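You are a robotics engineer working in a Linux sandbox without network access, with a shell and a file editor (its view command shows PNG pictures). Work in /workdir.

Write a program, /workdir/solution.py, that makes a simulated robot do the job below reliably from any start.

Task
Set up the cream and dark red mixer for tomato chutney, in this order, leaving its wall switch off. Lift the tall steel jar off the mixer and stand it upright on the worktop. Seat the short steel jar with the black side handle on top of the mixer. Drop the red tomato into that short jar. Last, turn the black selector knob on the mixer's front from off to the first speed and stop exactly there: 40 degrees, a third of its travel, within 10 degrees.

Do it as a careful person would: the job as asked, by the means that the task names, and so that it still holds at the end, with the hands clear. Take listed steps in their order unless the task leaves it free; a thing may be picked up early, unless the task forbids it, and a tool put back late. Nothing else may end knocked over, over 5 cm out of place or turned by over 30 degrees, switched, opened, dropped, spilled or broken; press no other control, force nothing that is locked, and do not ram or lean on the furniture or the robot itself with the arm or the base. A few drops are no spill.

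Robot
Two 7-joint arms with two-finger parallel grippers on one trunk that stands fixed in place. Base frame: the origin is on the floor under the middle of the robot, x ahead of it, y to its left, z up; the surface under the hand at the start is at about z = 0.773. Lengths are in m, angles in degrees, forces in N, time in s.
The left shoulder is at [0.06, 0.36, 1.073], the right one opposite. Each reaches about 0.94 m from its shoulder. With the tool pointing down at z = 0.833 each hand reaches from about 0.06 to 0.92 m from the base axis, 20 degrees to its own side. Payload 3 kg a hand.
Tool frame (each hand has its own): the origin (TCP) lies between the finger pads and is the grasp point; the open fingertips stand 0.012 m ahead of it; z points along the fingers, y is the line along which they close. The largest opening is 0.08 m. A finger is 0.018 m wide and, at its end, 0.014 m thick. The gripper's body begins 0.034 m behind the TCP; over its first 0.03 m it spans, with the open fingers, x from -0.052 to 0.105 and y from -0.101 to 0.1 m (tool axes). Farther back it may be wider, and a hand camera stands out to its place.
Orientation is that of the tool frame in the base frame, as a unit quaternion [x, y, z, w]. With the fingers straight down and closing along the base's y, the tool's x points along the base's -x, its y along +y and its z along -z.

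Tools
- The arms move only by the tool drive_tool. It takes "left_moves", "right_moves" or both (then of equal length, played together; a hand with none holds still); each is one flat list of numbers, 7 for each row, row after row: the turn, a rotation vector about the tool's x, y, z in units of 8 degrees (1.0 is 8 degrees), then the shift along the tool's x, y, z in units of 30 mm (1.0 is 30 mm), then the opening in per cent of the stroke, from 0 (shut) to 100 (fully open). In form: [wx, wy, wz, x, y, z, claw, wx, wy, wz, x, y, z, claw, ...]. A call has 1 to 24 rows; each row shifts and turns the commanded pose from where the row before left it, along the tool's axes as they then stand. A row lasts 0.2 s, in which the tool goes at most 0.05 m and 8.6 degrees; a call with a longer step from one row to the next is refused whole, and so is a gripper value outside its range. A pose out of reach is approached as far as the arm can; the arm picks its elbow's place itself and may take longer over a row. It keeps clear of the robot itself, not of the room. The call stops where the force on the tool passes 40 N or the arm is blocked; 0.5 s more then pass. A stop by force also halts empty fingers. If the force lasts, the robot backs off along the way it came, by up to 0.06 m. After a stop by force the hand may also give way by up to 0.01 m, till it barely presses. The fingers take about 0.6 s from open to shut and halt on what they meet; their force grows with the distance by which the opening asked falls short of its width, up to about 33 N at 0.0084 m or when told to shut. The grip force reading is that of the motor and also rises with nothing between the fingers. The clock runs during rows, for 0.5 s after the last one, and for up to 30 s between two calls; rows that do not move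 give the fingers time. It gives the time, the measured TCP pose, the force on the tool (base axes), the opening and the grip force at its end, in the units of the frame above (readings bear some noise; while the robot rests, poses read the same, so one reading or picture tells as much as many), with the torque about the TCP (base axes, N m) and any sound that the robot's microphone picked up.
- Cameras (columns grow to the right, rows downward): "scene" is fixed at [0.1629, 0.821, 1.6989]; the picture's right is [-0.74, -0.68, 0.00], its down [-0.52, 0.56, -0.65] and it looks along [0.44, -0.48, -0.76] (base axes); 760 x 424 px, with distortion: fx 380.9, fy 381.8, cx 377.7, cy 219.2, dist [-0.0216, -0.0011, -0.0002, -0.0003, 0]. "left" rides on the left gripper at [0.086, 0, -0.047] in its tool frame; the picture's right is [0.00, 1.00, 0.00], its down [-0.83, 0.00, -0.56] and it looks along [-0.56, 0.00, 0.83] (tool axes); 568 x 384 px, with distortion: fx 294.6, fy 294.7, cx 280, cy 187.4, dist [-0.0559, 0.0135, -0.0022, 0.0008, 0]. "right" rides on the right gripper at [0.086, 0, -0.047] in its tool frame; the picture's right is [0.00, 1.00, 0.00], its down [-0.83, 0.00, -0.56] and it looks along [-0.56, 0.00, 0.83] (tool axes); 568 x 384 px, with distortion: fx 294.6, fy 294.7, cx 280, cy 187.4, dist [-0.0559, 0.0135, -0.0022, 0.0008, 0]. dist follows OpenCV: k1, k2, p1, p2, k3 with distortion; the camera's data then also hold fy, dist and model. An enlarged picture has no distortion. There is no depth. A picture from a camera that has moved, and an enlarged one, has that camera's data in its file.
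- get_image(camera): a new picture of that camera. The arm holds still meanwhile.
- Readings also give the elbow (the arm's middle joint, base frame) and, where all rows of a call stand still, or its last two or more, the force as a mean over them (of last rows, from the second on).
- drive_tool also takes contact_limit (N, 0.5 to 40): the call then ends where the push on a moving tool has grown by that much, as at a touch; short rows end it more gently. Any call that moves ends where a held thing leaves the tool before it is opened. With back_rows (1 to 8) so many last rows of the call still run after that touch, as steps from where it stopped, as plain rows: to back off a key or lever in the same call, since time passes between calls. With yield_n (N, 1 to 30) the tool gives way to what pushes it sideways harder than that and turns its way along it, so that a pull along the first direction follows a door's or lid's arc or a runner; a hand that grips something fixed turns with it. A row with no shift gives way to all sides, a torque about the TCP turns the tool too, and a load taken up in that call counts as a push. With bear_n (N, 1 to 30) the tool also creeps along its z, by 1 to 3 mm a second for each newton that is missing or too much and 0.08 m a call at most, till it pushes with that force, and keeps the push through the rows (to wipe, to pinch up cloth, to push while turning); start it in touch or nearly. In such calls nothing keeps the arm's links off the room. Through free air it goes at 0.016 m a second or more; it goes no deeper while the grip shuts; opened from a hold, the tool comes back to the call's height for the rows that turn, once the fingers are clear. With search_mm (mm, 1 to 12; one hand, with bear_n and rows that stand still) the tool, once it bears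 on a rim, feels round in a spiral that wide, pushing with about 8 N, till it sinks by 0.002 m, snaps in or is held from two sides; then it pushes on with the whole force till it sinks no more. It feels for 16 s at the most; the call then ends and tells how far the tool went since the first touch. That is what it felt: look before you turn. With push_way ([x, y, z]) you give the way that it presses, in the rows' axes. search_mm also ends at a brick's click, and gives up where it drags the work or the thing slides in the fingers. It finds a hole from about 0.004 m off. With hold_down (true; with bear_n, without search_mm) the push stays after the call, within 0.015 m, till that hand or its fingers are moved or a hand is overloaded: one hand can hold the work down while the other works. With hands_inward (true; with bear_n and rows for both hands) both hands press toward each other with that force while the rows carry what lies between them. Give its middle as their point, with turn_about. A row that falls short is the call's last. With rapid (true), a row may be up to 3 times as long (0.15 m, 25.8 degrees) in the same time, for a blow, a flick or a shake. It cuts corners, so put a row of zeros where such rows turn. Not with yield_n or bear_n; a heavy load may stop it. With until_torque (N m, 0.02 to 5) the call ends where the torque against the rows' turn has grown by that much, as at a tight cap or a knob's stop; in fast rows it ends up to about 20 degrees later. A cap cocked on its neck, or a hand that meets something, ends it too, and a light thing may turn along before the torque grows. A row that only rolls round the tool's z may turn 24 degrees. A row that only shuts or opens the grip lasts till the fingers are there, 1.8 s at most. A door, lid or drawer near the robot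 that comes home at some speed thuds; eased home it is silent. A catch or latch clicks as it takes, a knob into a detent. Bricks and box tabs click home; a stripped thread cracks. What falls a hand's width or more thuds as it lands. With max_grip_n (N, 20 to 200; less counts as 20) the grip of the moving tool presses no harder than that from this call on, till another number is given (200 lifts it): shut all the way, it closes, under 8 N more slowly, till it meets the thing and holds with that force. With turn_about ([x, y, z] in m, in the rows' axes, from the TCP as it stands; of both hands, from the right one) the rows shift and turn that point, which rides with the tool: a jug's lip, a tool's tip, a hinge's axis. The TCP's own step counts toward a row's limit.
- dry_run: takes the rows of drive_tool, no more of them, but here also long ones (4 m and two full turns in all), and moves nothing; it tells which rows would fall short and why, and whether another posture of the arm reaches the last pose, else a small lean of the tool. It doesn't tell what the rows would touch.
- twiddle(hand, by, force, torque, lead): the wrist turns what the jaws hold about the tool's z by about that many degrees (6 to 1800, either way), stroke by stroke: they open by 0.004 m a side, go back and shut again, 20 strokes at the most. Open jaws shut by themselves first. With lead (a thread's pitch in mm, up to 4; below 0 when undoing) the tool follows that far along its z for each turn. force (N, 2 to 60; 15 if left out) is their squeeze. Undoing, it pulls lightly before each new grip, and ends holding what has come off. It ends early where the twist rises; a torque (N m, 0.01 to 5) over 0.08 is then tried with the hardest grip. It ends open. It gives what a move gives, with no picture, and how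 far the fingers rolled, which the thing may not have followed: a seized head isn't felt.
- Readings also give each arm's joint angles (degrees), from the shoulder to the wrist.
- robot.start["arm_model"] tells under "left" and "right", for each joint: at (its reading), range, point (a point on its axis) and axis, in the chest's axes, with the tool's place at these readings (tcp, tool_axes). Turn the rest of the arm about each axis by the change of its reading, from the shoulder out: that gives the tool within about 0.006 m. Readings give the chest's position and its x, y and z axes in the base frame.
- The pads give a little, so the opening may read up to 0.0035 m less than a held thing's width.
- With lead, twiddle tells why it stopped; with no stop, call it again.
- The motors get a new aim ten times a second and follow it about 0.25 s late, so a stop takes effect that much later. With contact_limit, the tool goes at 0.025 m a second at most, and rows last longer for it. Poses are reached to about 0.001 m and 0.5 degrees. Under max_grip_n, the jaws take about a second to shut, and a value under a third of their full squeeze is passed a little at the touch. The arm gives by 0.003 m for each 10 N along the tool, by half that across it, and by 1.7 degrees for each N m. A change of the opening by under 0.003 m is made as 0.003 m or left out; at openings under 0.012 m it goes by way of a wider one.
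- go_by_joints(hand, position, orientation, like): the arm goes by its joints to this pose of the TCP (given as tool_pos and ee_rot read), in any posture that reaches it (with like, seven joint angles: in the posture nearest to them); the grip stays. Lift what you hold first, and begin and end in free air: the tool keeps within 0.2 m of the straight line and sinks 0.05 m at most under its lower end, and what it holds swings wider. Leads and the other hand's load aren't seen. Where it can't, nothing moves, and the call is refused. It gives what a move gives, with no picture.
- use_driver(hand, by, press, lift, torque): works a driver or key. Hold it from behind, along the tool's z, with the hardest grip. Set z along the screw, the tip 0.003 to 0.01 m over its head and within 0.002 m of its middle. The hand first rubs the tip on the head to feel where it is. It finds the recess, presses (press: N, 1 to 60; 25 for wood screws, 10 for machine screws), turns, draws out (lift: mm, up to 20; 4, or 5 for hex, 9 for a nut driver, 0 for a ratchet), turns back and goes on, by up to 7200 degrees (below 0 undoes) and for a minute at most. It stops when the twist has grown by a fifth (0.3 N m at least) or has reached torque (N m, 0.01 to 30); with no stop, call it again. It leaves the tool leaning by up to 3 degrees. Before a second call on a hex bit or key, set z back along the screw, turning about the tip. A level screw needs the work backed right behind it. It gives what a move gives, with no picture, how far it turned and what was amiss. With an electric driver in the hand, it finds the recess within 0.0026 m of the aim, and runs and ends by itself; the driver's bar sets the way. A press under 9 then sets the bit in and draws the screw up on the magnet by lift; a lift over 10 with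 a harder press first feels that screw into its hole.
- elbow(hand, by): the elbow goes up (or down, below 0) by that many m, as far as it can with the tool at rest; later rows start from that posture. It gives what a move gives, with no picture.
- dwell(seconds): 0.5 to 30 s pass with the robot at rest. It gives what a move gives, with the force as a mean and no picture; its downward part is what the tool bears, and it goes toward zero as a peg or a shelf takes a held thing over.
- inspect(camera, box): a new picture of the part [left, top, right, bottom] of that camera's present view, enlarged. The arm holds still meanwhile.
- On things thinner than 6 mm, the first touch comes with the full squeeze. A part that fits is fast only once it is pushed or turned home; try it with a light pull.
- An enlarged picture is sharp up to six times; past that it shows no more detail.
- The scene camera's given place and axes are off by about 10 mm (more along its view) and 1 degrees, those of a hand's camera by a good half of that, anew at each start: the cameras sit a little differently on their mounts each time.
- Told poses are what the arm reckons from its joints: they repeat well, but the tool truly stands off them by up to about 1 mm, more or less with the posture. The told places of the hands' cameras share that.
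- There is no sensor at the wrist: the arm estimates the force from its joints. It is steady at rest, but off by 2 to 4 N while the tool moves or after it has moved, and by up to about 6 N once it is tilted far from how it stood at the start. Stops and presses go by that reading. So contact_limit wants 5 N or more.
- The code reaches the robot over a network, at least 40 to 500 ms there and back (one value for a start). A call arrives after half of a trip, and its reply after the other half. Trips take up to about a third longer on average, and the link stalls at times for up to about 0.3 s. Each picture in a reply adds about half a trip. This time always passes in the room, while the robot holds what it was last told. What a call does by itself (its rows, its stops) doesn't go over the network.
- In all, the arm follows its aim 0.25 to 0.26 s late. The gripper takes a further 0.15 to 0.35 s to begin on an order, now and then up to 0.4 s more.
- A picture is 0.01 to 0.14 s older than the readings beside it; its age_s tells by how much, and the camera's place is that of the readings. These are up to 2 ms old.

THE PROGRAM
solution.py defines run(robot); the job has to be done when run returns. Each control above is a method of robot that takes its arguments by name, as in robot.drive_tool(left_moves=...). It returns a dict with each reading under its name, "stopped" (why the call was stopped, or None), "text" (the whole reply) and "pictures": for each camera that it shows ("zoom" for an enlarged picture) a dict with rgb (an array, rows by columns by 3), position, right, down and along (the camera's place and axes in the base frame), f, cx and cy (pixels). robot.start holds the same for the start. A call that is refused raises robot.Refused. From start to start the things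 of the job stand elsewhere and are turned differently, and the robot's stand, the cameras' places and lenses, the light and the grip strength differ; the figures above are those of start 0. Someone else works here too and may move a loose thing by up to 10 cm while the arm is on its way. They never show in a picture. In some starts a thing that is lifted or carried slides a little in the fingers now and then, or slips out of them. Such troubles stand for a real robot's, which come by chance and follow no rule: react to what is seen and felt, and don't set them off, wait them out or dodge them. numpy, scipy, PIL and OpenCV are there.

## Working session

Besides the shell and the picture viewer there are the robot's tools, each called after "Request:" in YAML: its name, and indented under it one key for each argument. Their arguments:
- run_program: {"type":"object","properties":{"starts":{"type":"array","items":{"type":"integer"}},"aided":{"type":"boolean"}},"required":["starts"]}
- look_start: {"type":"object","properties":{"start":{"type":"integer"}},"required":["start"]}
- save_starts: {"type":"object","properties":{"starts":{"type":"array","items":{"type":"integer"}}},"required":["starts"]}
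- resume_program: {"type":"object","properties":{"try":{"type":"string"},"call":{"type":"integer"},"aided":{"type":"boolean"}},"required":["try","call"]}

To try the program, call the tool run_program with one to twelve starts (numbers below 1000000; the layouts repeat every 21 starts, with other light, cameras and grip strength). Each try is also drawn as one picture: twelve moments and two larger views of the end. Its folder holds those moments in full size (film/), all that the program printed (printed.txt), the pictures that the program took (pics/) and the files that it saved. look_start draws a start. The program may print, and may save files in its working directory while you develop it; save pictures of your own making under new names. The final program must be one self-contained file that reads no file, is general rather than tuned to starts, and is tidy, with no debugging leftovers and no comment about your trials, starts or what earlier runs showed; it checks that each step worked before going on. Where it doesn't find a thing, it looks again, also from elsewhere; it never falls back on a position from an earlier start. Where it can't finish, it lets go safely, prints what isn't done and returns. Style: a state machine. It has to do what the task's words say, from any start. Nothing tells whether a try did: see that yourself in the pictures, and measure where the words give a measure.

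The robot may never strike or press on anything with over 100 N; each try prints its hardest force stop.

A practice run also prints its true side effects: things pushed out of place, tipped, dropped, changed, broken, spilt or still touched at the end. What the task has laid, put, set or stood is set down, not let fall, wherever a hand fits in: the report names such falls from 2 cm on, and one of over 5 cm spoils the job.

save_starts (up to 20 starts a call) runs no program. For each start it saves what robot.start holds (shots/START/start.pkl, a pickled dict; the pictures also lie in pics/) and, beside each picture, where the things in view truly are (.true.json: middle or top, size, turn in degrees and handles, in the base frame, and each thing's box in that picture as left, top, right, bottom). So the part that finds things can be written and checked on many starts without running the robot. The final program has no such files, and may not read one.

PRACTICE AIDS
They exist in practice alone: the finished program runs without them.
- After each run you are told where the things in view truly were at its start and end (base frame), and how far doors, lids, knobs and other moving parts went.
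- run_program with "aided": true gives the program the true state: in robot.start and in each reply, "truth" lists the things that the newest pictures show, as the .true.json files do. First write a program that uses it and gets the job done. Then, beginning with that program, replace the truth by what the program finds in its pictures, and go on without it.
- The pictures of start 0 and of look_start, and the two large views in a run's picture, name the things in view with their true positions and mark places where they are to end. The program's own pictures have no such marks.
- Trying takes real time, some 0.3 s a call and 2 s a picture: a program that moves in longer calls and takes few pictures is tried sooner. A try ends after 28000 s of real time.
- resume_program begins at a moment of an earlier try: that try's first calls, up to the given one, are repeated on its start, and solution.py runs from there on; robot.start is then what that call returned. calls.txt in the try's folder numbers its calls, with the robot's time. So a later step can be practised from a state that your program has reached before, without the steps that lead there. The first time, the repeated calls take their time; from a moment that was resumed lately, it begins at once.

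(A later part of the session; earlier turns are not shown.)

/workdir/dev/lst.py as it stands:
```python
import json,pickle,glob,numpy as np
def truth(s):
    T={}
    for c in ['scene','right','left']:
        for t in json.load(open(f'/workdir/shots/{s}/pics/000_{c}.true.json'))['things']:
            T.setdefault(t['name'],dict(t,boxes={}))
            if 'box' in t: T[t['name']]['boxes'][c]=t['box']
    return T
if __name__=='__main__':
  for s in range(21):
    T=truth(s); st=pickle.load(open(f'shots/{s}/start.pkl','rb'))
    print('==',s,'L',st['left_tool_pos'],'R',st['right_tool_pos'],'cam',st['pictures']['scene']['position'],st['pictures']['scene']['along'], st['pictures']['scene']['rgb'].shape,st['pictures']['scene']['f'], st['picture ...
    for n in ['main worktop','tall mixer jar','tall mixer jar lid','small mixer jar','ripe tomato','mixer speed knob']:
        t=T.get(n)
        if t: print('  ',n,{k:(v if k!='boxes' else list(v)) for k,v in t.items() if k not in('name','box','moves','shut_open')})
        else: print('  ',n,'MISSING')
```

```bash
cd /workdir && cat src/e_room.py src/f_arm.py src/g_plan.py; cat dev/t_plan.py dev/data.py
```

```text
# ---------------------------------------------------------------- what stands on the worktop

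CELL = 0.01
GRID_X, GRID_Y, GRID_Z = np.arange(-0.70, 0.20, CELL), np.arange(-0.62, 0.66, CELL), np.arange(0.0, 0.80, CELL)
GRID = vectors(GRID_X[:, None], GRID_Y, 0.0)
LAYERS = np.r_[-0.78, -0.4, -0.2, -0.12, -0.06, 0.0, np.arange(0.02, 0.39, 0.012)]


def texture(view):
    """Local contrast of a hand camera's picture; NaN where the open fingers show."""
    contrast = np.tanh((blur(view.shade, 1.3) - blur(view.shade, 6.0)) / 0.15)
    columns, rows = ((np.arange(view.size[k]) - view.middle[k]) / view.focal[k] for k in (0, 1))
    contrast[(rows[:, None] > 0.30) & (np.abs(columns) > 0.28)] = np.nan
    return contrast


def sweep(view, views, textures, worktop):
    """Heights above the worktop of what `view` shows, at a third of its size; NaN where unsure."""
    columns, rows = np.meshgrid(np.arange(1, view.size[0], 3), np.arange(1, view.size[1], 3))
    rays = view.rays(np.stack([columns, rows], -1)).reshape(rows.shape + (3,))
    own, agreement = textures[view][rows, columns], []
    for height in LAYERS:
        points = view.at + rays * (worktop + height - view.at[2]) / np.minimum(rays[..., 2:], -0.1)
        matches = []
        for other in (other for other in views if other is not view):
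            seen = cv2.remap(textures[other], other.project(points).astype(np.float32), None,
                             cv2.INTER_LINEAR, borderValue=np.nan)
            blind = np.isnan(seen + own)
            a, b = np.where(blind, 0, seen), np.where(blind, 0, own)
            match = 2 * blur(a * b, 2.0) / (blur(a * a + b * b, 2.0) + 0.004)
            matches.append(np.where(blur(blind.astype(np.float32), 1.4) > 0.1, 0, match))
        agreement.append(np.sort(matches, 0)[-2:].mean(0))
    return np.where(np.max(agreement, 0) > 0.65, LAYERS[np.argmax(agreement, 0)], np.nan).astype(np.float32)


def relief(views, mixer):
    """On the grid: how high things stand, and where there is worktop."""
    textures = {view: texture(view) for view in views}
    on, through = np.zeros((2, len(LAYERS)) + GRID.shape[:2])
    for view in views:
        heights = sweep(view, views, textures, mixer.origin[2])
        for k in np.flatnonzero(LAYERS >= 0):
            pixels = (view.project(mixer.place(GRID + LAYERS[k] * UP)) - 1.0) / 3.0
            seen = cv2.remap(heights, pixels.astype(np.float32), None, cv2.INTER_NEAREST, borderValue=np.nan)
            on[k] += np.abs(seen - LAYERS[k]) < 0.013
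            through[k] += seen < LAYERS[k] - 0.013
    solid = (on >= 2) & (on > through)
    pieces, _ = ndimage.label(solid & (LAYERS > 0.025)[:, None, None], np.ones((3, 3, 3)))
    sizeable = (pieces > 0) & (np.bincount(pieces.ravel())[pieces] >= 20)
    heights = (sizeable * (LAYERS - 0.008)[:, None, None]).max(0)
    level_top = np.pad(solid[LAYERS == 0][0] | (heights > 0), 8)
    level_top = ndimage.binary_closing(ndimage.binary_opening(level_top, iterations=2), iterations=5)
    return heights, ndimage.binary_fill_holes(level_top)[8:-8, 8:-8]


# Things of known shape as upright cylinders: x in the thing's own axes, radius, height.
MIXER_SHAPE = [(0.0, 0.104, 0.05), (0.0, 0.094, 0.11), (0.0, 0.083, 0.16), (0.0, 0.068, COLLAR_TOP)]
KNOB_SHAPE = [(-0.105, 0.024, 0.09)]
TALL_SHAPE = [(0.0, 0.071, 0.19), (0.0, 0.018, 0.213), (0.095, 0.025, 0.165)]
SHORT_SHAPE = [(0.0, 0.055, 0.107), (0.082, 0.022, 0.10)]
TOMATO_SHAPE = [(0.0, 0.028, 0.046)]
WALL, CEILING = 0.14, 0.78


def posts(shape, pose):
    """A shape's cylinders where `pose` puts them, each as the middle of its top and its radius."""
    return [(pose.place([x, 0.0, height]), radius) for x, radius, height in shape] if pose else []


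def post_distance(points, top, radius):
    beside, above = norm((points - top)[..., :2]) - radius, (points - top)[..., 2]
    return np.hypot(np.maximum(beside, 0), np.maximum(above, 0)) + np.minimum(np.maximum(beside, above), 0)


class Room:
    """Distances to what stands round the mixer: a relief of the clutter, and posts for the known things."""

    def __init__(self, mixer, heights=np.zeros(GRID.shape[:2])):
        self.frame, self.posts = mixer, []
        x = GRID_X[:, None, None]
        solid = (GRID_Z <= heights[..., None] + 0.004) | (x > WALL) | ((GRID_Z > CEILING) & (x > -0.36))
        self.field = ndimage.distance_transform_edt(~solid, CELL)

    def plus(self, *more):
        room = copy.copy(self)
        room.posts = sum(more, self.posts)
        return room

    def distance(self, points):
        cells = (self.frame.local(points) - [GRID_X[0], GRID_Y[0], 0.0]) / CELL
        distance = ndimage.map_coordinates(self.field, np.moveaxis(cells, -1, 0), order=1, mode="nearest")
        for post in self.posts:
            distance = np.minimum(distance, post_distance(points, *post))
        return distance


def clutter(heights, mixer, known):
    """A relief without the known things, slimmed by the margin that stereo matching adds."""
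    heights = ndimage.grey_erosion(heights, 3)
    for top, radius in known:
        near = norm((mixer.place(GRID) - top)[..., :2]) < radius + 0.032
        heights = np.where(near & (heights < mixer.local(top)[2] + 0.03), 0.0, heights)
    return heights


# ---------------------------------------------------------------- moving an arm

class Setback(Exception):
    """A step did not go as planned."""


# Balls that cover the hand in the tool's axes: x, y, z, radius, the clearance wanted, the way that the jaws move it.
HAND_BALLS = np.array(
    [(0.0, side * y, z, radius, 0.008, side) for side in (-1, 1) for y, z, radius in ((0.007, 0.003, 0.011), (0.013, -0.02, 0.014))]
    + [(0.0, y, z, radius, 0.02, 0) for y in span(0.078, 0.039) for z, radius in ((-0.058, 0.025), (-0.085, 0.03))]
    + [(-0.028, 0.0, -0.062, 0.024, 0.02, 0), (0.048, 0.0, -0.065, 0.025, 0.02, 0), (0.084, 0.0, -0.06, 0.027, 0.02, 0)]
    + [(0.0, 0.0, z, 0.056, 0.035, 0) for z in (-0.135, -0.185, -0.235)])
RADII = np.r_[HAND_BALLS[:, 3], 0.065, 0.065, 0.08, 0.08, 0.09]
WANTED = np.r_[HAND_BALLS[:, 4], np.full(5, 0.04)]


class Arm:
    """One arm with its gripper and camera."""

    def __init__(self, robot, hand):
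        self.robot, self.hand, self.side = robot, hand, 1.0 if hand == "left" else -1.0
        self.chain, self.mount = Chain(robot.start, hand), np.zeros(6)
        self.note(robot.start)
        self.aim, self.opening = self.pose, min(self.width, STROKE)

    def note(self, reply):
        def reading(name):
            return reply[self.hand + "_" + name]

        self.pose = Pose(reading("tool_pos"), Rotation.from_quat(reading("ee_rot")).as_matrix())
        self.posture = np.radians(reading("joint angles"))
        self.width, self.squeeze = reading("width"), reading("grip_force")
        return reply

    def bearing(self, point):
        return bearing(point - self.chain.shoulder)

    def balls(self, postures, opening):
        """Middles of the balls that cover hand, wrist and forearm."""
        tool, points, axes = self.chain.forward(postures)
        hand = HAND_BALLS[:, :3] + vectors(0.0, 0.5 * opening * HAND_BALLS[:, 5], 0.0)
        hand = tool.origin[..., None, :] + hand @ np.swapaxes(tool.axes, -1, -2)
        elbow, wrist, across = points[..., 3, :], points[..., 5, :], 0.05 * axes[..., 5, :]
        arm = [wrist + across, wrist - across] + [wrist + part * (elbow - wrist) for part in (0.3, 0.65, 1.0)]
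        return np.concatenate([hand, np.stack(arm, -2)], -2)

    def drive(self, steps, **options):
        rows = [float(x) for step in steps for x in (*step, 100.0 * self.opening / STROKE)]
        return self.note(self.robot.drive_tool(**{self.hand + "_moves": rows}, **options))

    def glide(self, goal, pace, **options):
        """Eases along a straight line at up to `pace` metres a row; tells why it stopped short, if it did."""
        start = self.aim
        shift, twist = goal.origin - start.origin, np.degrees(rotation_vector(start.axes.T @ goal.axes))
        count = int(1.6 * max(norm(shift) / pace, norm(twist) / min(2.0 + 150.0 * pace, 8.0))) + 1
        calls = -(-count // 24)
        ramp = 0.5 - 0.5 * np.cos(np.linspace(0.0, np.pi, -(-count // calls) + 1))
        for call in range(calls):
            parts = (call + ramp) / calls
            reply = self.drive([(b - a) * np.r_[twist / 8.0, shift @ start.towards(goal, a).axes / 0.03]
                                for a, b in zip(parts, parts[1:])], **options)
            if "out of reach" in reply["text"]:
                self.aim = self.pose
                raise Setback("a pose was out of reach")
            if reply["stopped"]:
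                part = (self.pose.origin - start.origin) @ shift / max(shift @ shift, 1e-9)
                self.aim = start.towards(goal, part) if norm(shift) > 0.005 else self.pose
                return reply["stopped"]
        self.aim = goal
        return None

    def move(self, *goals, pace=0.03):
        for goal in goals:
            if self.glide(goal, pace):
                raise Setback("a move was stopped")

    def feel(self, goal):
        """Creeps towards a pose and tells whether it met something; a touch counts once it is felt twice."""
        touch = None
        for _ in range(6):
            stopped = self.glide(goal, 0.005, contact_limit=6.0)
            if not stopped:
                return False
            if "was asked" not in stopped:
                raise Setback("a careful move was stopped")
            if touch is not None and norm(self.pose.origin - touch) < 0.004:
                break
            touch = self.pose.origin
            self.move(self.aim.shifted(0.003 * unit(self.aim.origin - goal.origin)))
        return True

    def travel(self, goal, room, *detours):
        """Takes the empty hand to a pose by its joints, directly if that is clear, else by a detour."""
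        end, ease = self.chain.solve(goal)
        if ease < 0:
            raise Setback("a pose was out of reach")
        halfway = self.chain.forward(0.5 * (self.posture + end))[0]
        for detour in (None, halfway.raised(0.05), halfway.raised(0.12), *detours):
            stops = [(detour, self.chain.solve(detour)[0]), (goal, end)] if detour else [(goal, end)]
            corners = [self.posture] + [posture for _, posture in stops]
            way = np.concatenate([np.linspace(a, b, 16)[1:] for a, b in zip(corners, corners[1:])])
            margins = ((room.distance(self.balls(way, self.opening)) - RADII) / np.maximum(WANTED, 0.025)).min(1)
            trace("travel", len(stops), margins.min(), ease)
            if margins.min() < min(1.0, 0.8 * margins[0], 0.8 * margins[-1], margins[0], margins[-1]):
                continue
            try:
                for stop in stops:
                    self.swing(*stop)
                return
            except self.robot.Refused as refusal:
                trace("refused", refusal)
                continue
        raise Setback("no clear way was found")

    def swing(self, goal, posture):
        reply = self.note(self.robot.go_by_joints(
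            hand=self.hand, position=goal.origin.tolist(), like=np.degrees(posture).tolist(),
            orientation=Rotation.from_matrix(np.array(goal.axes)).as_quat().tolist()))
        self.aim = self.pose if reply["stopped"] else goal
        if reply["stopped"]:
            raise Setback("a move was stopped")

    def set_jaws(self, opening):
        self.opening = opening
        self.drive(np.zeros((2, 6)))

    def look(self):
        return View(self.note(self.robot.get_image(camera=self.hand))["pictures"][self.hand], self.mount)

    def enlarge(self, view, middle, radius):
        pixel, half = view.project(middle), radius * view.scale(middle)
        if not view.inside(pixel):
            raise Setback("a thing was out of sight")
        box = np.clip([pixel - half, pixel + half], 0, view.size).astype(int).ravel().tolist()
        return View(self.robot.inspect(camera=self.hand, box=box)["pictures"]["zoom"], self.mount)


# ---------------------------------------------------------------- choosing grips and ways

LID_OPENING, RIM_OPENING, KNOB_OPENING = 0.06, 0.03, 0.055
PITCHES = np.arange(45.0, 91.0, 5.0)
FIRST_SPEED = 40.0


def comfort(margin):
    """A steep penalty for a margin near zero that fades out beyond one."""
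    return -np.exp(-2.5 * np.maximum(margin, -4.0))


class Plans:
    """Candidate ways for the tool, given as named stacks of poses and rated for reach and clearance."""

    def __init__(self, arm, room, opening, liking, **poses):
        self.poses = poses
        keys = list(poses.values())
        path = [a.towards(b, part) for a, b in zip(keys, keys[1:]) for part in (0.0, 0.5)] + keys[-1:]
        postures, self.ease = arm.chain.follow(path)
        self.balls = arm.balls(postures, opening)
        self.margin = ((room.distance(self.balls) - RADII) / WANTED).min((0, 2))
        self.merit = comfort(self.ease / 25.0) + comfort(self.margin) + liking

    def best(self, what):
        index = self.merit.argmax()
        trace("plan", what, len(self.merit), self.merit[index], self.ease[index], self.margin[index], [(name, np.degrees(np.arcsin(-pose[index].axes[2, 2])).round(), bearing(pose[index].axes[:, 1]).round()) for name, pose in self.poses.items() if name in ('grip', 'place')])
        if self.ease[index] < 0 or self.merit[index] < -3.0:
            raise Setback("there is no way to " + what)
        return SimpleNamespace(**{name: pose[index] for name, pose in self.poses.items()})

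    def merit_beside(self, jars):
        """The best merit that is left for each of many places of the tall jar."""
        merits = []
        for index in np.argsort(-self.merit)[:150]:
            balls = self.balls[:, index, :, None]
            distance = np.min([post_distance(balls, *post) for post in posts(TALL_SHAPE, jars)], (0, 1))
            merits.append(self.merit[index] + comfort(((distance.T - RADII) / (WANTED + 0.02)).min(1)))
        return np.max(merits, 0)


def carry_margin(room, shape, start, end):
    """How well the underside of a load clears the room on a straight way."""
    feet = joined([circle(radius + 0.01, 0.0, 8)[0] + [x, 0.0, 0.0]] for x, radius, _ in shape)[0]
    return np.min([room.distance(start.towards(end, part)[:, None].place(feet)).min(1)
                   for part in np.linspace(0.0, 1.0, 12)], 0) / 0.03


def tall_jar_plans(arm, room, jar, spots, later):
    """Ways to lift the tall jar by its lid's knob to one of the spots, leaving room for the `later` plans."""
    spot, swing = combinations(np.arange(len(spots)), span(45, 15))
    ends = upright(spots[spot], jar.heading + arm.bearing(spots[spot]) - arm.bearing(jar.origin) + swing)
    liking = sum(plans.merit_beside(ends) for plans in later) - 0.0005 * np.abs(swing)
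    for x, radius, _ in TALL_SHAPE:
        girth = ends[:, None].place(circle(radius, 0.04, 12)[0] + [x, 0.0, 0.0])
        liking = liking + comfort((room.distance(girth).min(1) - 0.012) / 0.02)
    liking = liking - 0.15 * norm(ends.origin - jar.origin)
    end, pitch, skew = combinations(np.argsort(-liking)[:160], PITCHES[::2], [-20.0, 0.0, 20.0])
    low = 0.012 * np.sin(np.radians(pitch)) + 0.009 * np.cos(np.radians(pitch))
    grip = Pose(jar.place(vectors(0, 0, LID_DOME + low + 0.003)), attitude(arm.bearing(jar.origin) + skew, pitch, 180.0))
    rise = max(room.frame.origin[2] + COLLAR_TOP + 0.035 - jar.origin[2], 0.05)
    over = ends[end].raised(jar.origin[2] + rise - ends.origin[0, 2])
    liking = liking[end] + comfort(carry_margin(room, TALL_SHAPE, jar.raised(rise), over)) + 0.002 * np.minimum(pitch - 70, 0)
    return Plans(arm, room, LID_OPENING, liking, entry=grip.raised(rise), grip=grip, lift=grip.raised(rise),
                 over=over @ jar.inverse() @ grip, place=ends[end] @ jar.inverse() @ grip)


def short_jar_plans(arm, room, jar, seat):
    """Ways to pinch the short jar's wall beside the hand and to carry it onto the seat."""
    pitch, skew, side, end_skew, height = combinations(PITCHES[1:], span(90, 15), [-1.0, 1.0], span(40, 20), [0.07, 0.12])
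    heading = arm.bearing(jar.origin) + skew - jar.heading
    depth = 0.037 * np.sin(np.radians(pitch)) - 0.019 * np.cos(np.radians(pitch)) - 0.005
    held = Pose(WALL_RADIUS * level(heading + 90.0 * side) + vectors(0, 0, SHORT_RIM.height - depth),
                attitude(heading, pitch, 180.0))
    seated = upright(seat, arm.bearing(seat) + end_skew - heading)
    lifted = upright(jar.origin, jar.heading).raised(seat[2] + height - jar.origin[2])
    from_handle = np.abs(wrap(heading + 90.0 * side))
    liking = (comfort((from_handle - 35.0) / 20.0) + 12.0 * (np.minimum(depth, 0.027) - 0.027) - 0.3 * height
              + comfort(carry_margin(room, SHORT_SHAPE, lifted, seated.raised(0.06))))
    grip = jar @ held
    return Plans(arm, room, RIM_OPENING, liking, entry=(lifted @ held).raised(0.03), grip=grip, lift=lifted @ held,
                 over=seated.raised(0.06) @ held, place=seated @ held)


def tomato_plans(arm, room, tomato, seat):
    """Ways to take the tomato round its middle and to bring it into the mouth of the seated jar."""
    pitch, skew, roll, end_pitch, end_roll = combinations(np.arange(60.0, 121.0, 10.0), span(60, 30),
                                                          np.arange(-60.0, 181.0, 30.0), [65.0, 75.0, 85.0], [0.0, 165.0])
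    grip = Pose(tomato + 0.002 * UP, attitude(arm.bearing(tomato) + skew, pitch, arm.side * roll))
    place = Pose(seat + (SHORT_RIM.height - 0.005) * UP, attitude(arm.bearing(seat), end_pitch, arm.side * end_roll))
    lift = grip.raised(place.origin[:, 2] + 0.065 - grip.origin[:, 2])
    slant = np.abs(grip.axes[:, 2, 1])
    liking = -0.003 * (np.abs(pitch - 90.0) + 85.0 - end_pitch) - 0.5 * slant - 0.001 * np.abs(roll - end_roll)
    return Plans(arm, room, STROKE, liking, entry=lift, grip=grip, lift=lift, over=place.raised(0.065), place=place)


def knob_plans(arm, room, mixer, by):
    """Ways to take the knob between the fingers, from the front and above, and to turn it `by` degrees."""
    pitch, lean = combinations(PITCHES[:-3], span(20, 5))
    knob, axis = mixer.place(KNOB), mixer.axes[:, 0]
    grip = Pose(knob, turn(axis, lean - 0.5 * by) @ attitude(mixer.heading, pitch))
    turned = grip.turned(turn(axis, by), knob)
    near, clear = (pose.shifted(-0.06 * pose.axes[..., 2]) for pose in (grip, turned))
    return Plans(arm, room, KNOB_OPENING, -0.003 * np.abs(pitch - 58.0) - 0.002 * np.abs(lean),
                 entry=near.raised(0.2), near=near, grip=grip, turned=turned, clear=clear, leave=clear.raised(0.2))
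import builtins
LOG=[]
builtins.trace=lambda *a:LOG.append(a)
from data import *
import time
def kitchen():
    h=np.zeros(GRID.shape[:2]); X,Y=GRID[...,0],GRID[...,1]
    def cyl(x,y,r,z): h[np.hypot(X-x,Y-y)<r+0.012]=np.maximum(h,z)[np.hypot(X-x,Y-y)<r+0.012]
    h[(Y<-0.18)&(X>-0.44)&(X<0)]=0.11
    cyl(-.05,.18,.027,.075); cyl(-.11,.3,.015,.175); cyl(-.22,.33,.054,.086); cyl(-.17,-.4,.1,.3); cyl(.07,.34,.05,.2); cyl(-.4,.5,.058,.04)
    for t in np.linspace(0,1,20): cyl(-.25-.16*t,-.36+.1*t,.012,.29); cyl(-.1-.19*t,.45,.01,.2)
    return h
def case(s,rng=None):
    st=pickle.load(open(f'/workdir/shots/{s}/start.pkl','rb')); o,yaw,sj,sy,tom=layout(s); m=upright(o,yaw)
    arm=Arm(SimpleNamespace(start=st),'left' if o[1]>-0.02 else 'right')
    base=Room(m,kitchen()).plus(posts(MIXER_SHAPE,m)); seat=m.place([0,0,SEAT_HEIGHT]); jar=upright(sj,sy); K=posts(KNOB_SHAPE,m)
    TP=posts(TOMATO_SHAPE,upright(tom-0.02*UP)); SP=posts(SHORT_SHAPE,jar); seated=posts([(0,0.105,0.107)],upright(seat))
    def later(room): return [short_jar_plans(arm,room.plus(K,TP),jar,seat),tomato_plans(arm,room.plus(K),tom,seat),knob_plans(arm,room.plus(seated),m,40)]
    t=time.time(); L=later(base); t1=time.time()
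    G=GRID[::3,::3].reshape(-1,3); G=G[(G[:,0]>-0.47)&(G[:,1]<0.4)&(G[:,1]>-0.3)]; r=base.plus(K,TP,SP); spots=m.place(G); spots=spots[r.distance(spots+0.1*UP)>0.085]
    LOG.clear()
    try:
        p=tall_jar_plans(arm,r,upright(seat,yaw),spots,L).best('tall'); end=p.place@p.grip.inverse()@upright(seat,yaw); t2=time.time()
        for P,n in zip(later(base.plus(posts(TALL_SHAPE,end))),('short','tom','knob')): P.best(n)
    except Setback as e: print(e); t2=t1
    print(s,arm.hand[0],m.local(end.origin)[:2].round(2),'t %.0f %.0f'%(t1-t,t2-t1),' | '.join('%s %.2f e%.0f m%.1f p%s'%(l[1],l[3],l[4],l[5],'/'.join('%d'%x[1] for x in l[6])) for l in LOG))
for s in (map(int,sys.argv[1:]) if sys.argv[1:] else range(21)): case(s)
import sys,glob,json,os,pickle; sys.path.insert(0,'/workdir/dev')
from kin import layout
from mont import mont
for _f in sorted(glob.glob('/workdir/src/[a-z]_*.py')): exec(compile(open(_f).read(),_f,'exec'))
np.set_printoptions(precision=4,suppress=True,linewidth=200)
def pic(f):
    d=json.load(open(f[:-4]+'.json')); d['rgb']=cv2.imread(f)[...,::-1].copy(); return d
def pics(run): return sorted(glob.glob(run+'/pics/*.png'))
def startof(run): return int(run.rstrip('/').split('start')[-1])
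SURVEYS=sorted(glob.glob('/workdir/runs/00[78]_*'))
def draw(view,sets,k=2):
    im=cv2.resize(np.clip(view.rgb,0,255).astype(np.uint8)[...,::-1],None,fx=k,fy=k,interpolation=cv2.INTER_CUBIC)
    for px,c in sets:
        for p in np.reshape(px,(-1,2)): cv2.circle(im,tuple(int(x) for x in np.round(((p+.5)*k-.5)*16)),20,c,-1,cv2.LINE_AA,4)
    return im
def tool_of(v,hand):
    T=v.told_axes.T@np.array([[0,1,0],[-1,0,0],[0,0,1.]])@turn([0,1,0],CAMERA_TILT)
    return Pose(v.told_at-T@({'left':[0.0859,-0.0005,-0.0475],'right':[0.0866,-0.0002,-0.0473]}[hand]),T)
```

```bash
cd /workdir && cat solution.py | tail -120; ls runs | tail -30; cat dev/kin.py | tail -20
```

```text
def unit(vector):
    return vector / np.maximum(norm(vector), 1e-9)[..., None]


def rotation_vector(matrix):
    return Rotation.from_matrix(matrix.reshape(-1, 3, 3)).as_rotvec().reshape(matrix.shape[:-1])


def combinations(*axes):
    return [grid.ravel() for grid in np.meshgrid(*axes, indexing="ij")]


def viewing_pose(target, distance, heading, dip, roll):
    """The tool pose whose camera looks at `target` from `distance` away, `dip` below level."""
    camera = attitude(heading, dip, roll)
    axes = camera @ turn([0, 1, 0], CAMERA_TILT)
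    return target - np.asarray(distance)[..., None] * camera[..., 2] - axes @ CAMERA_AT, axes


# ---------------------------------------------------------------- arm model

class Chain:
    """Kinematics of one arm, for many postures at once (radians)."""

    def __init__(self, start, hand):
        model = start["arm_model"][hand]
        chest, origin = np.array(start["chest axes"]), np.array(start["chest position"])
        self.zero = np.radians(model["at"])
        self.low, self.high = np.radians(model["range"]).T
        self.points = np.array(model["point"]) @ chest + origin
        self.axes = unit(np.array(model["axis"]) @ chest)
        self.tcp = np.array(model["tcp"]) @ chest + origin
        self.tool = (np.array(model["tool_axes"]) @ chest).T
        self.shoulder = self.points[0]

    def forward(self, q):
        """TCP, tool axes, and a point and the axis of each joint."""
        steps = turn(self.axes, np.degrees(q - self.zero))
        spin, shift = np.broadcast_to(np.eye(3), q.shape[:-1] + (3, 3)), 0.0
        points, axes = [], []
        for i, point in enumerate(self.points):
            points.append(spin @ point + shift)
            axes.append(spin @ self.axes[i])
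            spin = spin @ steps[..., i, :, :]
            shift = points[-1] - spin @ point
        return spin @ self.tcp + shift, spin @ self.tool, np.stack(points, -2), np.stack(axes, -2)

    def approach(self, q, position, axes, rounds, tidy=0.0):
        """Least joint motion towards the poses; `tidy` also draws the elbow upright."""
        for _ in range(rounds):
            tcp, tool, points, spins = self.forward(q)
            twist = rotation_vector(axes @ np.swapaxes(tool, -1, -2))
            error = np.concatenate([position - tcp, 0.2 * twist], -1)
            columns = np.concatenate([np.cross(spins, tcp[..., None, :] - points), 0.2 * spins], -1)
            jacobian = np.swapaxes(columns, -1, -2)
            wish = -tidy * q * [0, 0, 1, 0, 0, 0, 0]
            rest = error[..., None] - jacobian @ wish[..., None]
            step = wish + (columns @ np.linalg.solve(jacobian @ columns + 1e-4 * np.eye(6), rest))[..., 0]
            step /= np.maximum(1.0, np.abs(step).max(-1, keepdims=True) / 0.5)
            q = np.clip(q + step, self.low, self.high)
        return q, norm(error)

    def ease(self, q, error=0.0):
        """Degrees left to the nearest joint stop, straight elbow or straight wrist."""
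        room = np.degrees(np.minimum(q - self.low, self.high - q).min(-1))
        room = np.minimum(room, np.degrees(q[..., 3]) - 27.0)
        room = np.minimum(room, np.degrees(q[..., 5]))
        return np.where(error < 0.002, room, -90.0)

    def solve(self, position, axes):
        """The easiest elbow-up posture for each pose, and its ease."""
        rolls = np.radians([-170.0, -70.0, 30.0])
        q = np.tile(np.radians([0.0, 10, 0, 100, 0, 70, 0]), (len(rolls), len(position), 1))
        q[..., 0] = self.axes[0, 2] * np.radians(bearing(position - self.shoulder))
        q[..., 6] = rolls[:, None]
        q, _ = self.approach(q, position, axes, 14, tidy=0.7)
        q, error = self.approach(q, position, axes, 4)
        ease = self.ease(q, error)
        best = ease.argmax(0), np.arange(len(position))
        return q[best], ease[best]

    def follow(self, q, positions, axes):
        """Postures along paths [path, step], and the least ease on each path."""
        postures, ease = [], np.inf
        for k in range(positions.shape[1]):
            q, error = self.approach(q, positions[:, k], axes[:, k], 4)
            postures.append(q)
            ease = np.minimum(ease, self.ease(q, error))
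        return np.stack(postures, 1), ease

import sys
def run(robot):
    sys.stdout=open('log.txt','w',buffering=1)
    b=Bot(robot); o,yaw=np.array([0.8852,-0.3523,0.7733]),0.2; M=lambda *v:o+rz(yaw)@np.array(v)
    h='right'; sc=b.pic('scene'); Z=np.array([0,0,1.]); K=Chain(robot.start,h) if 'arm_model' in robot.start else None
    def st(P,*names,rad=0.14):
        b.zoom('scene',sc,P,rad)
        for n in names: print('   ',b.T[n])
    def to(p,R):
        q,e=K.solve(p[None],R[None]); print(e); b.joints(h,p,R,like=np.degrees(q[0]))
    st(M(0,0,0.23),'small mixer jar',rad=0.1)
    p,R=b.pose(h); R=rx(3.3)@R; p=M(0,-0.048,0.295)
    b.go(h,(p,R)); st(M(0,0,0.23),'small mixer jar',rad=0.1); b.pic(h)
    sj=b.T['small mixer jar']; c=np.array(sj['centre'])-rz(sj['yaw'])@[0.0265,0,0.0525]; d=(o-c)*[1,1,0]; print(d); p=p+d
    b.go(h,(p,R)); st(M(0,0,0.23),'small mixer jar',rad=0.1); b.pic(h)
    b.go(h,(p-0.06*Z,None),step=0.003,contact_limit=6); st(M(0,0,0.23),'small mixer jar',rad=0.1); b.pic(h)
    p,R=b.pose(h); p=p+0.004*Z
    for d in ([1,0,0],[-1,0,0],[0,1,0],[0,-1,0]):
        b.go(h,(p,R)); b.go(h,(p+0.008*np.array(d),R),step=0.001,contact_limit=5); st(M(0,0,0.23),'small mixer jar',rad=0.1)
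    b.go(h,(p-0.003*Z,R))
    b.jaw(h,0.03); b.go(h,(M(0,-0.048,0.34),None)); b.jaw(h,0.08)
    b.go(h,(M(-0.06,0,0.38),att(0,45,-180))); b.pic(h); st(M(0,0,0.23),'small mixer jar',rad=0.1)
    b.go(h,(M(-0.3,0,0.38),att(0,70,-180)))
    k=M(-0.121,0,0.068); R=rx(-10)@att(0,60,0)
    to(k-0.25*R[:,2],R); b.jaw(h,0.055); b.go(h,(k-0.06*R[:,2],R)); c=b.pic(h); b.zoom(h,c,k,0.04)
    b.go(h,(k,R),step=0.004,contact_limit=6); b.pic(h); b.jaw(h,0,2); b.pic(h); print(b.T['mixer speed knob'])
    for a in range(5,50,5):
        r=b.go(h,(k,rx(a)@R),turn=2); b.pic(h); print(a,b.T['mixer speed knob']['now'],r.get('sound'))
        if b.T['mixer speed knob']['now']>38: break
    b.jaw(h,0.055); b.go(h,(k-0.06*R[:,2],R)); c=b.pic(h); b.zoom(h,c,k,0.04); print(b.T['mixer speed knob'])
003_start18
004_start4
005_start4
006_start4
007_start0
007_start10
007_start3
007_start9
008_start22
008_start23
008_start26
008_start27
008_start28
008_start29
008_start33
008_start35
008_start36
008_start41
009_start4
010_start4
011_start0
011_start22
012_start0
013_start0
014_start0
015_start0
016_start0
017_start0
018_start4
        return np.degrees(q),np.linalg.norm(e)
def layout(s):
    T=truth(s); j=T['tall mixer jar']; c=np.array(j['centre'])
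    if 'main worktop' in T:
        d=np.array(T['main worktop']['top'])-c; yaw=np.degrees(np.arctan2(d[1],d[0])-np.arctan2(0.8,-0.2245))
    else: yaw=j['yaw']
    o=c-rz(yaw)@[0.0245,0,0.2452]
    sj=T['small mixer jar']; p=np.array(sj['centre'])-rz(sj['yaw'])@[0.0245,0,0.0525]
    return o,yaw,p,sj['yaw'],np.array(T['ripe tomato']['centre'])
if __name__=='__main__':
  np.set_printoptions(precision=0)
  for s in range(21):
    st=pickle.load(open(f'shots/{s}/start.pkl','rb')); o,yaw,sj,sy,tom=layout(s); M=lambda *v:o+rz(yaw)@np.array(v)
    for h in ('right','left'):
        K=Kin(st,h); D=lambda p:np.linalg.norm((p-K.pt[0])[:2]); B=lambda p:np.degrees(np.arctan2(*(p-K.pt[0])[1::-1]))
        if D(o)>0.92: continue
        def rng(p,head,roll):
            ok=[a for a in range(20,95,5) for q,e in [K.ik(p,head,a,roll)] if e<1e-3 and q[3]>42 and q[5]>-28]
            return (min(ok),max(ok)) if ok else None
        print(s,h,'D %.3f sj %.2f tom %.2f'%(D(o),D(sj),D(tom)),'rel head %.0f'%(B(o)-yaw),'lid',rng(M(0,0,0.41),B(o),180*K.side),'seat',rng(M(0,0,0.30),B(o),180*K.side),'sj',rng(sj+[0,0,0.095],B(sj),180*K.side),'tom',rng(tom,B(tom),0),'knob',rng(M(-0.121,0,0.068),yaw,0))
```

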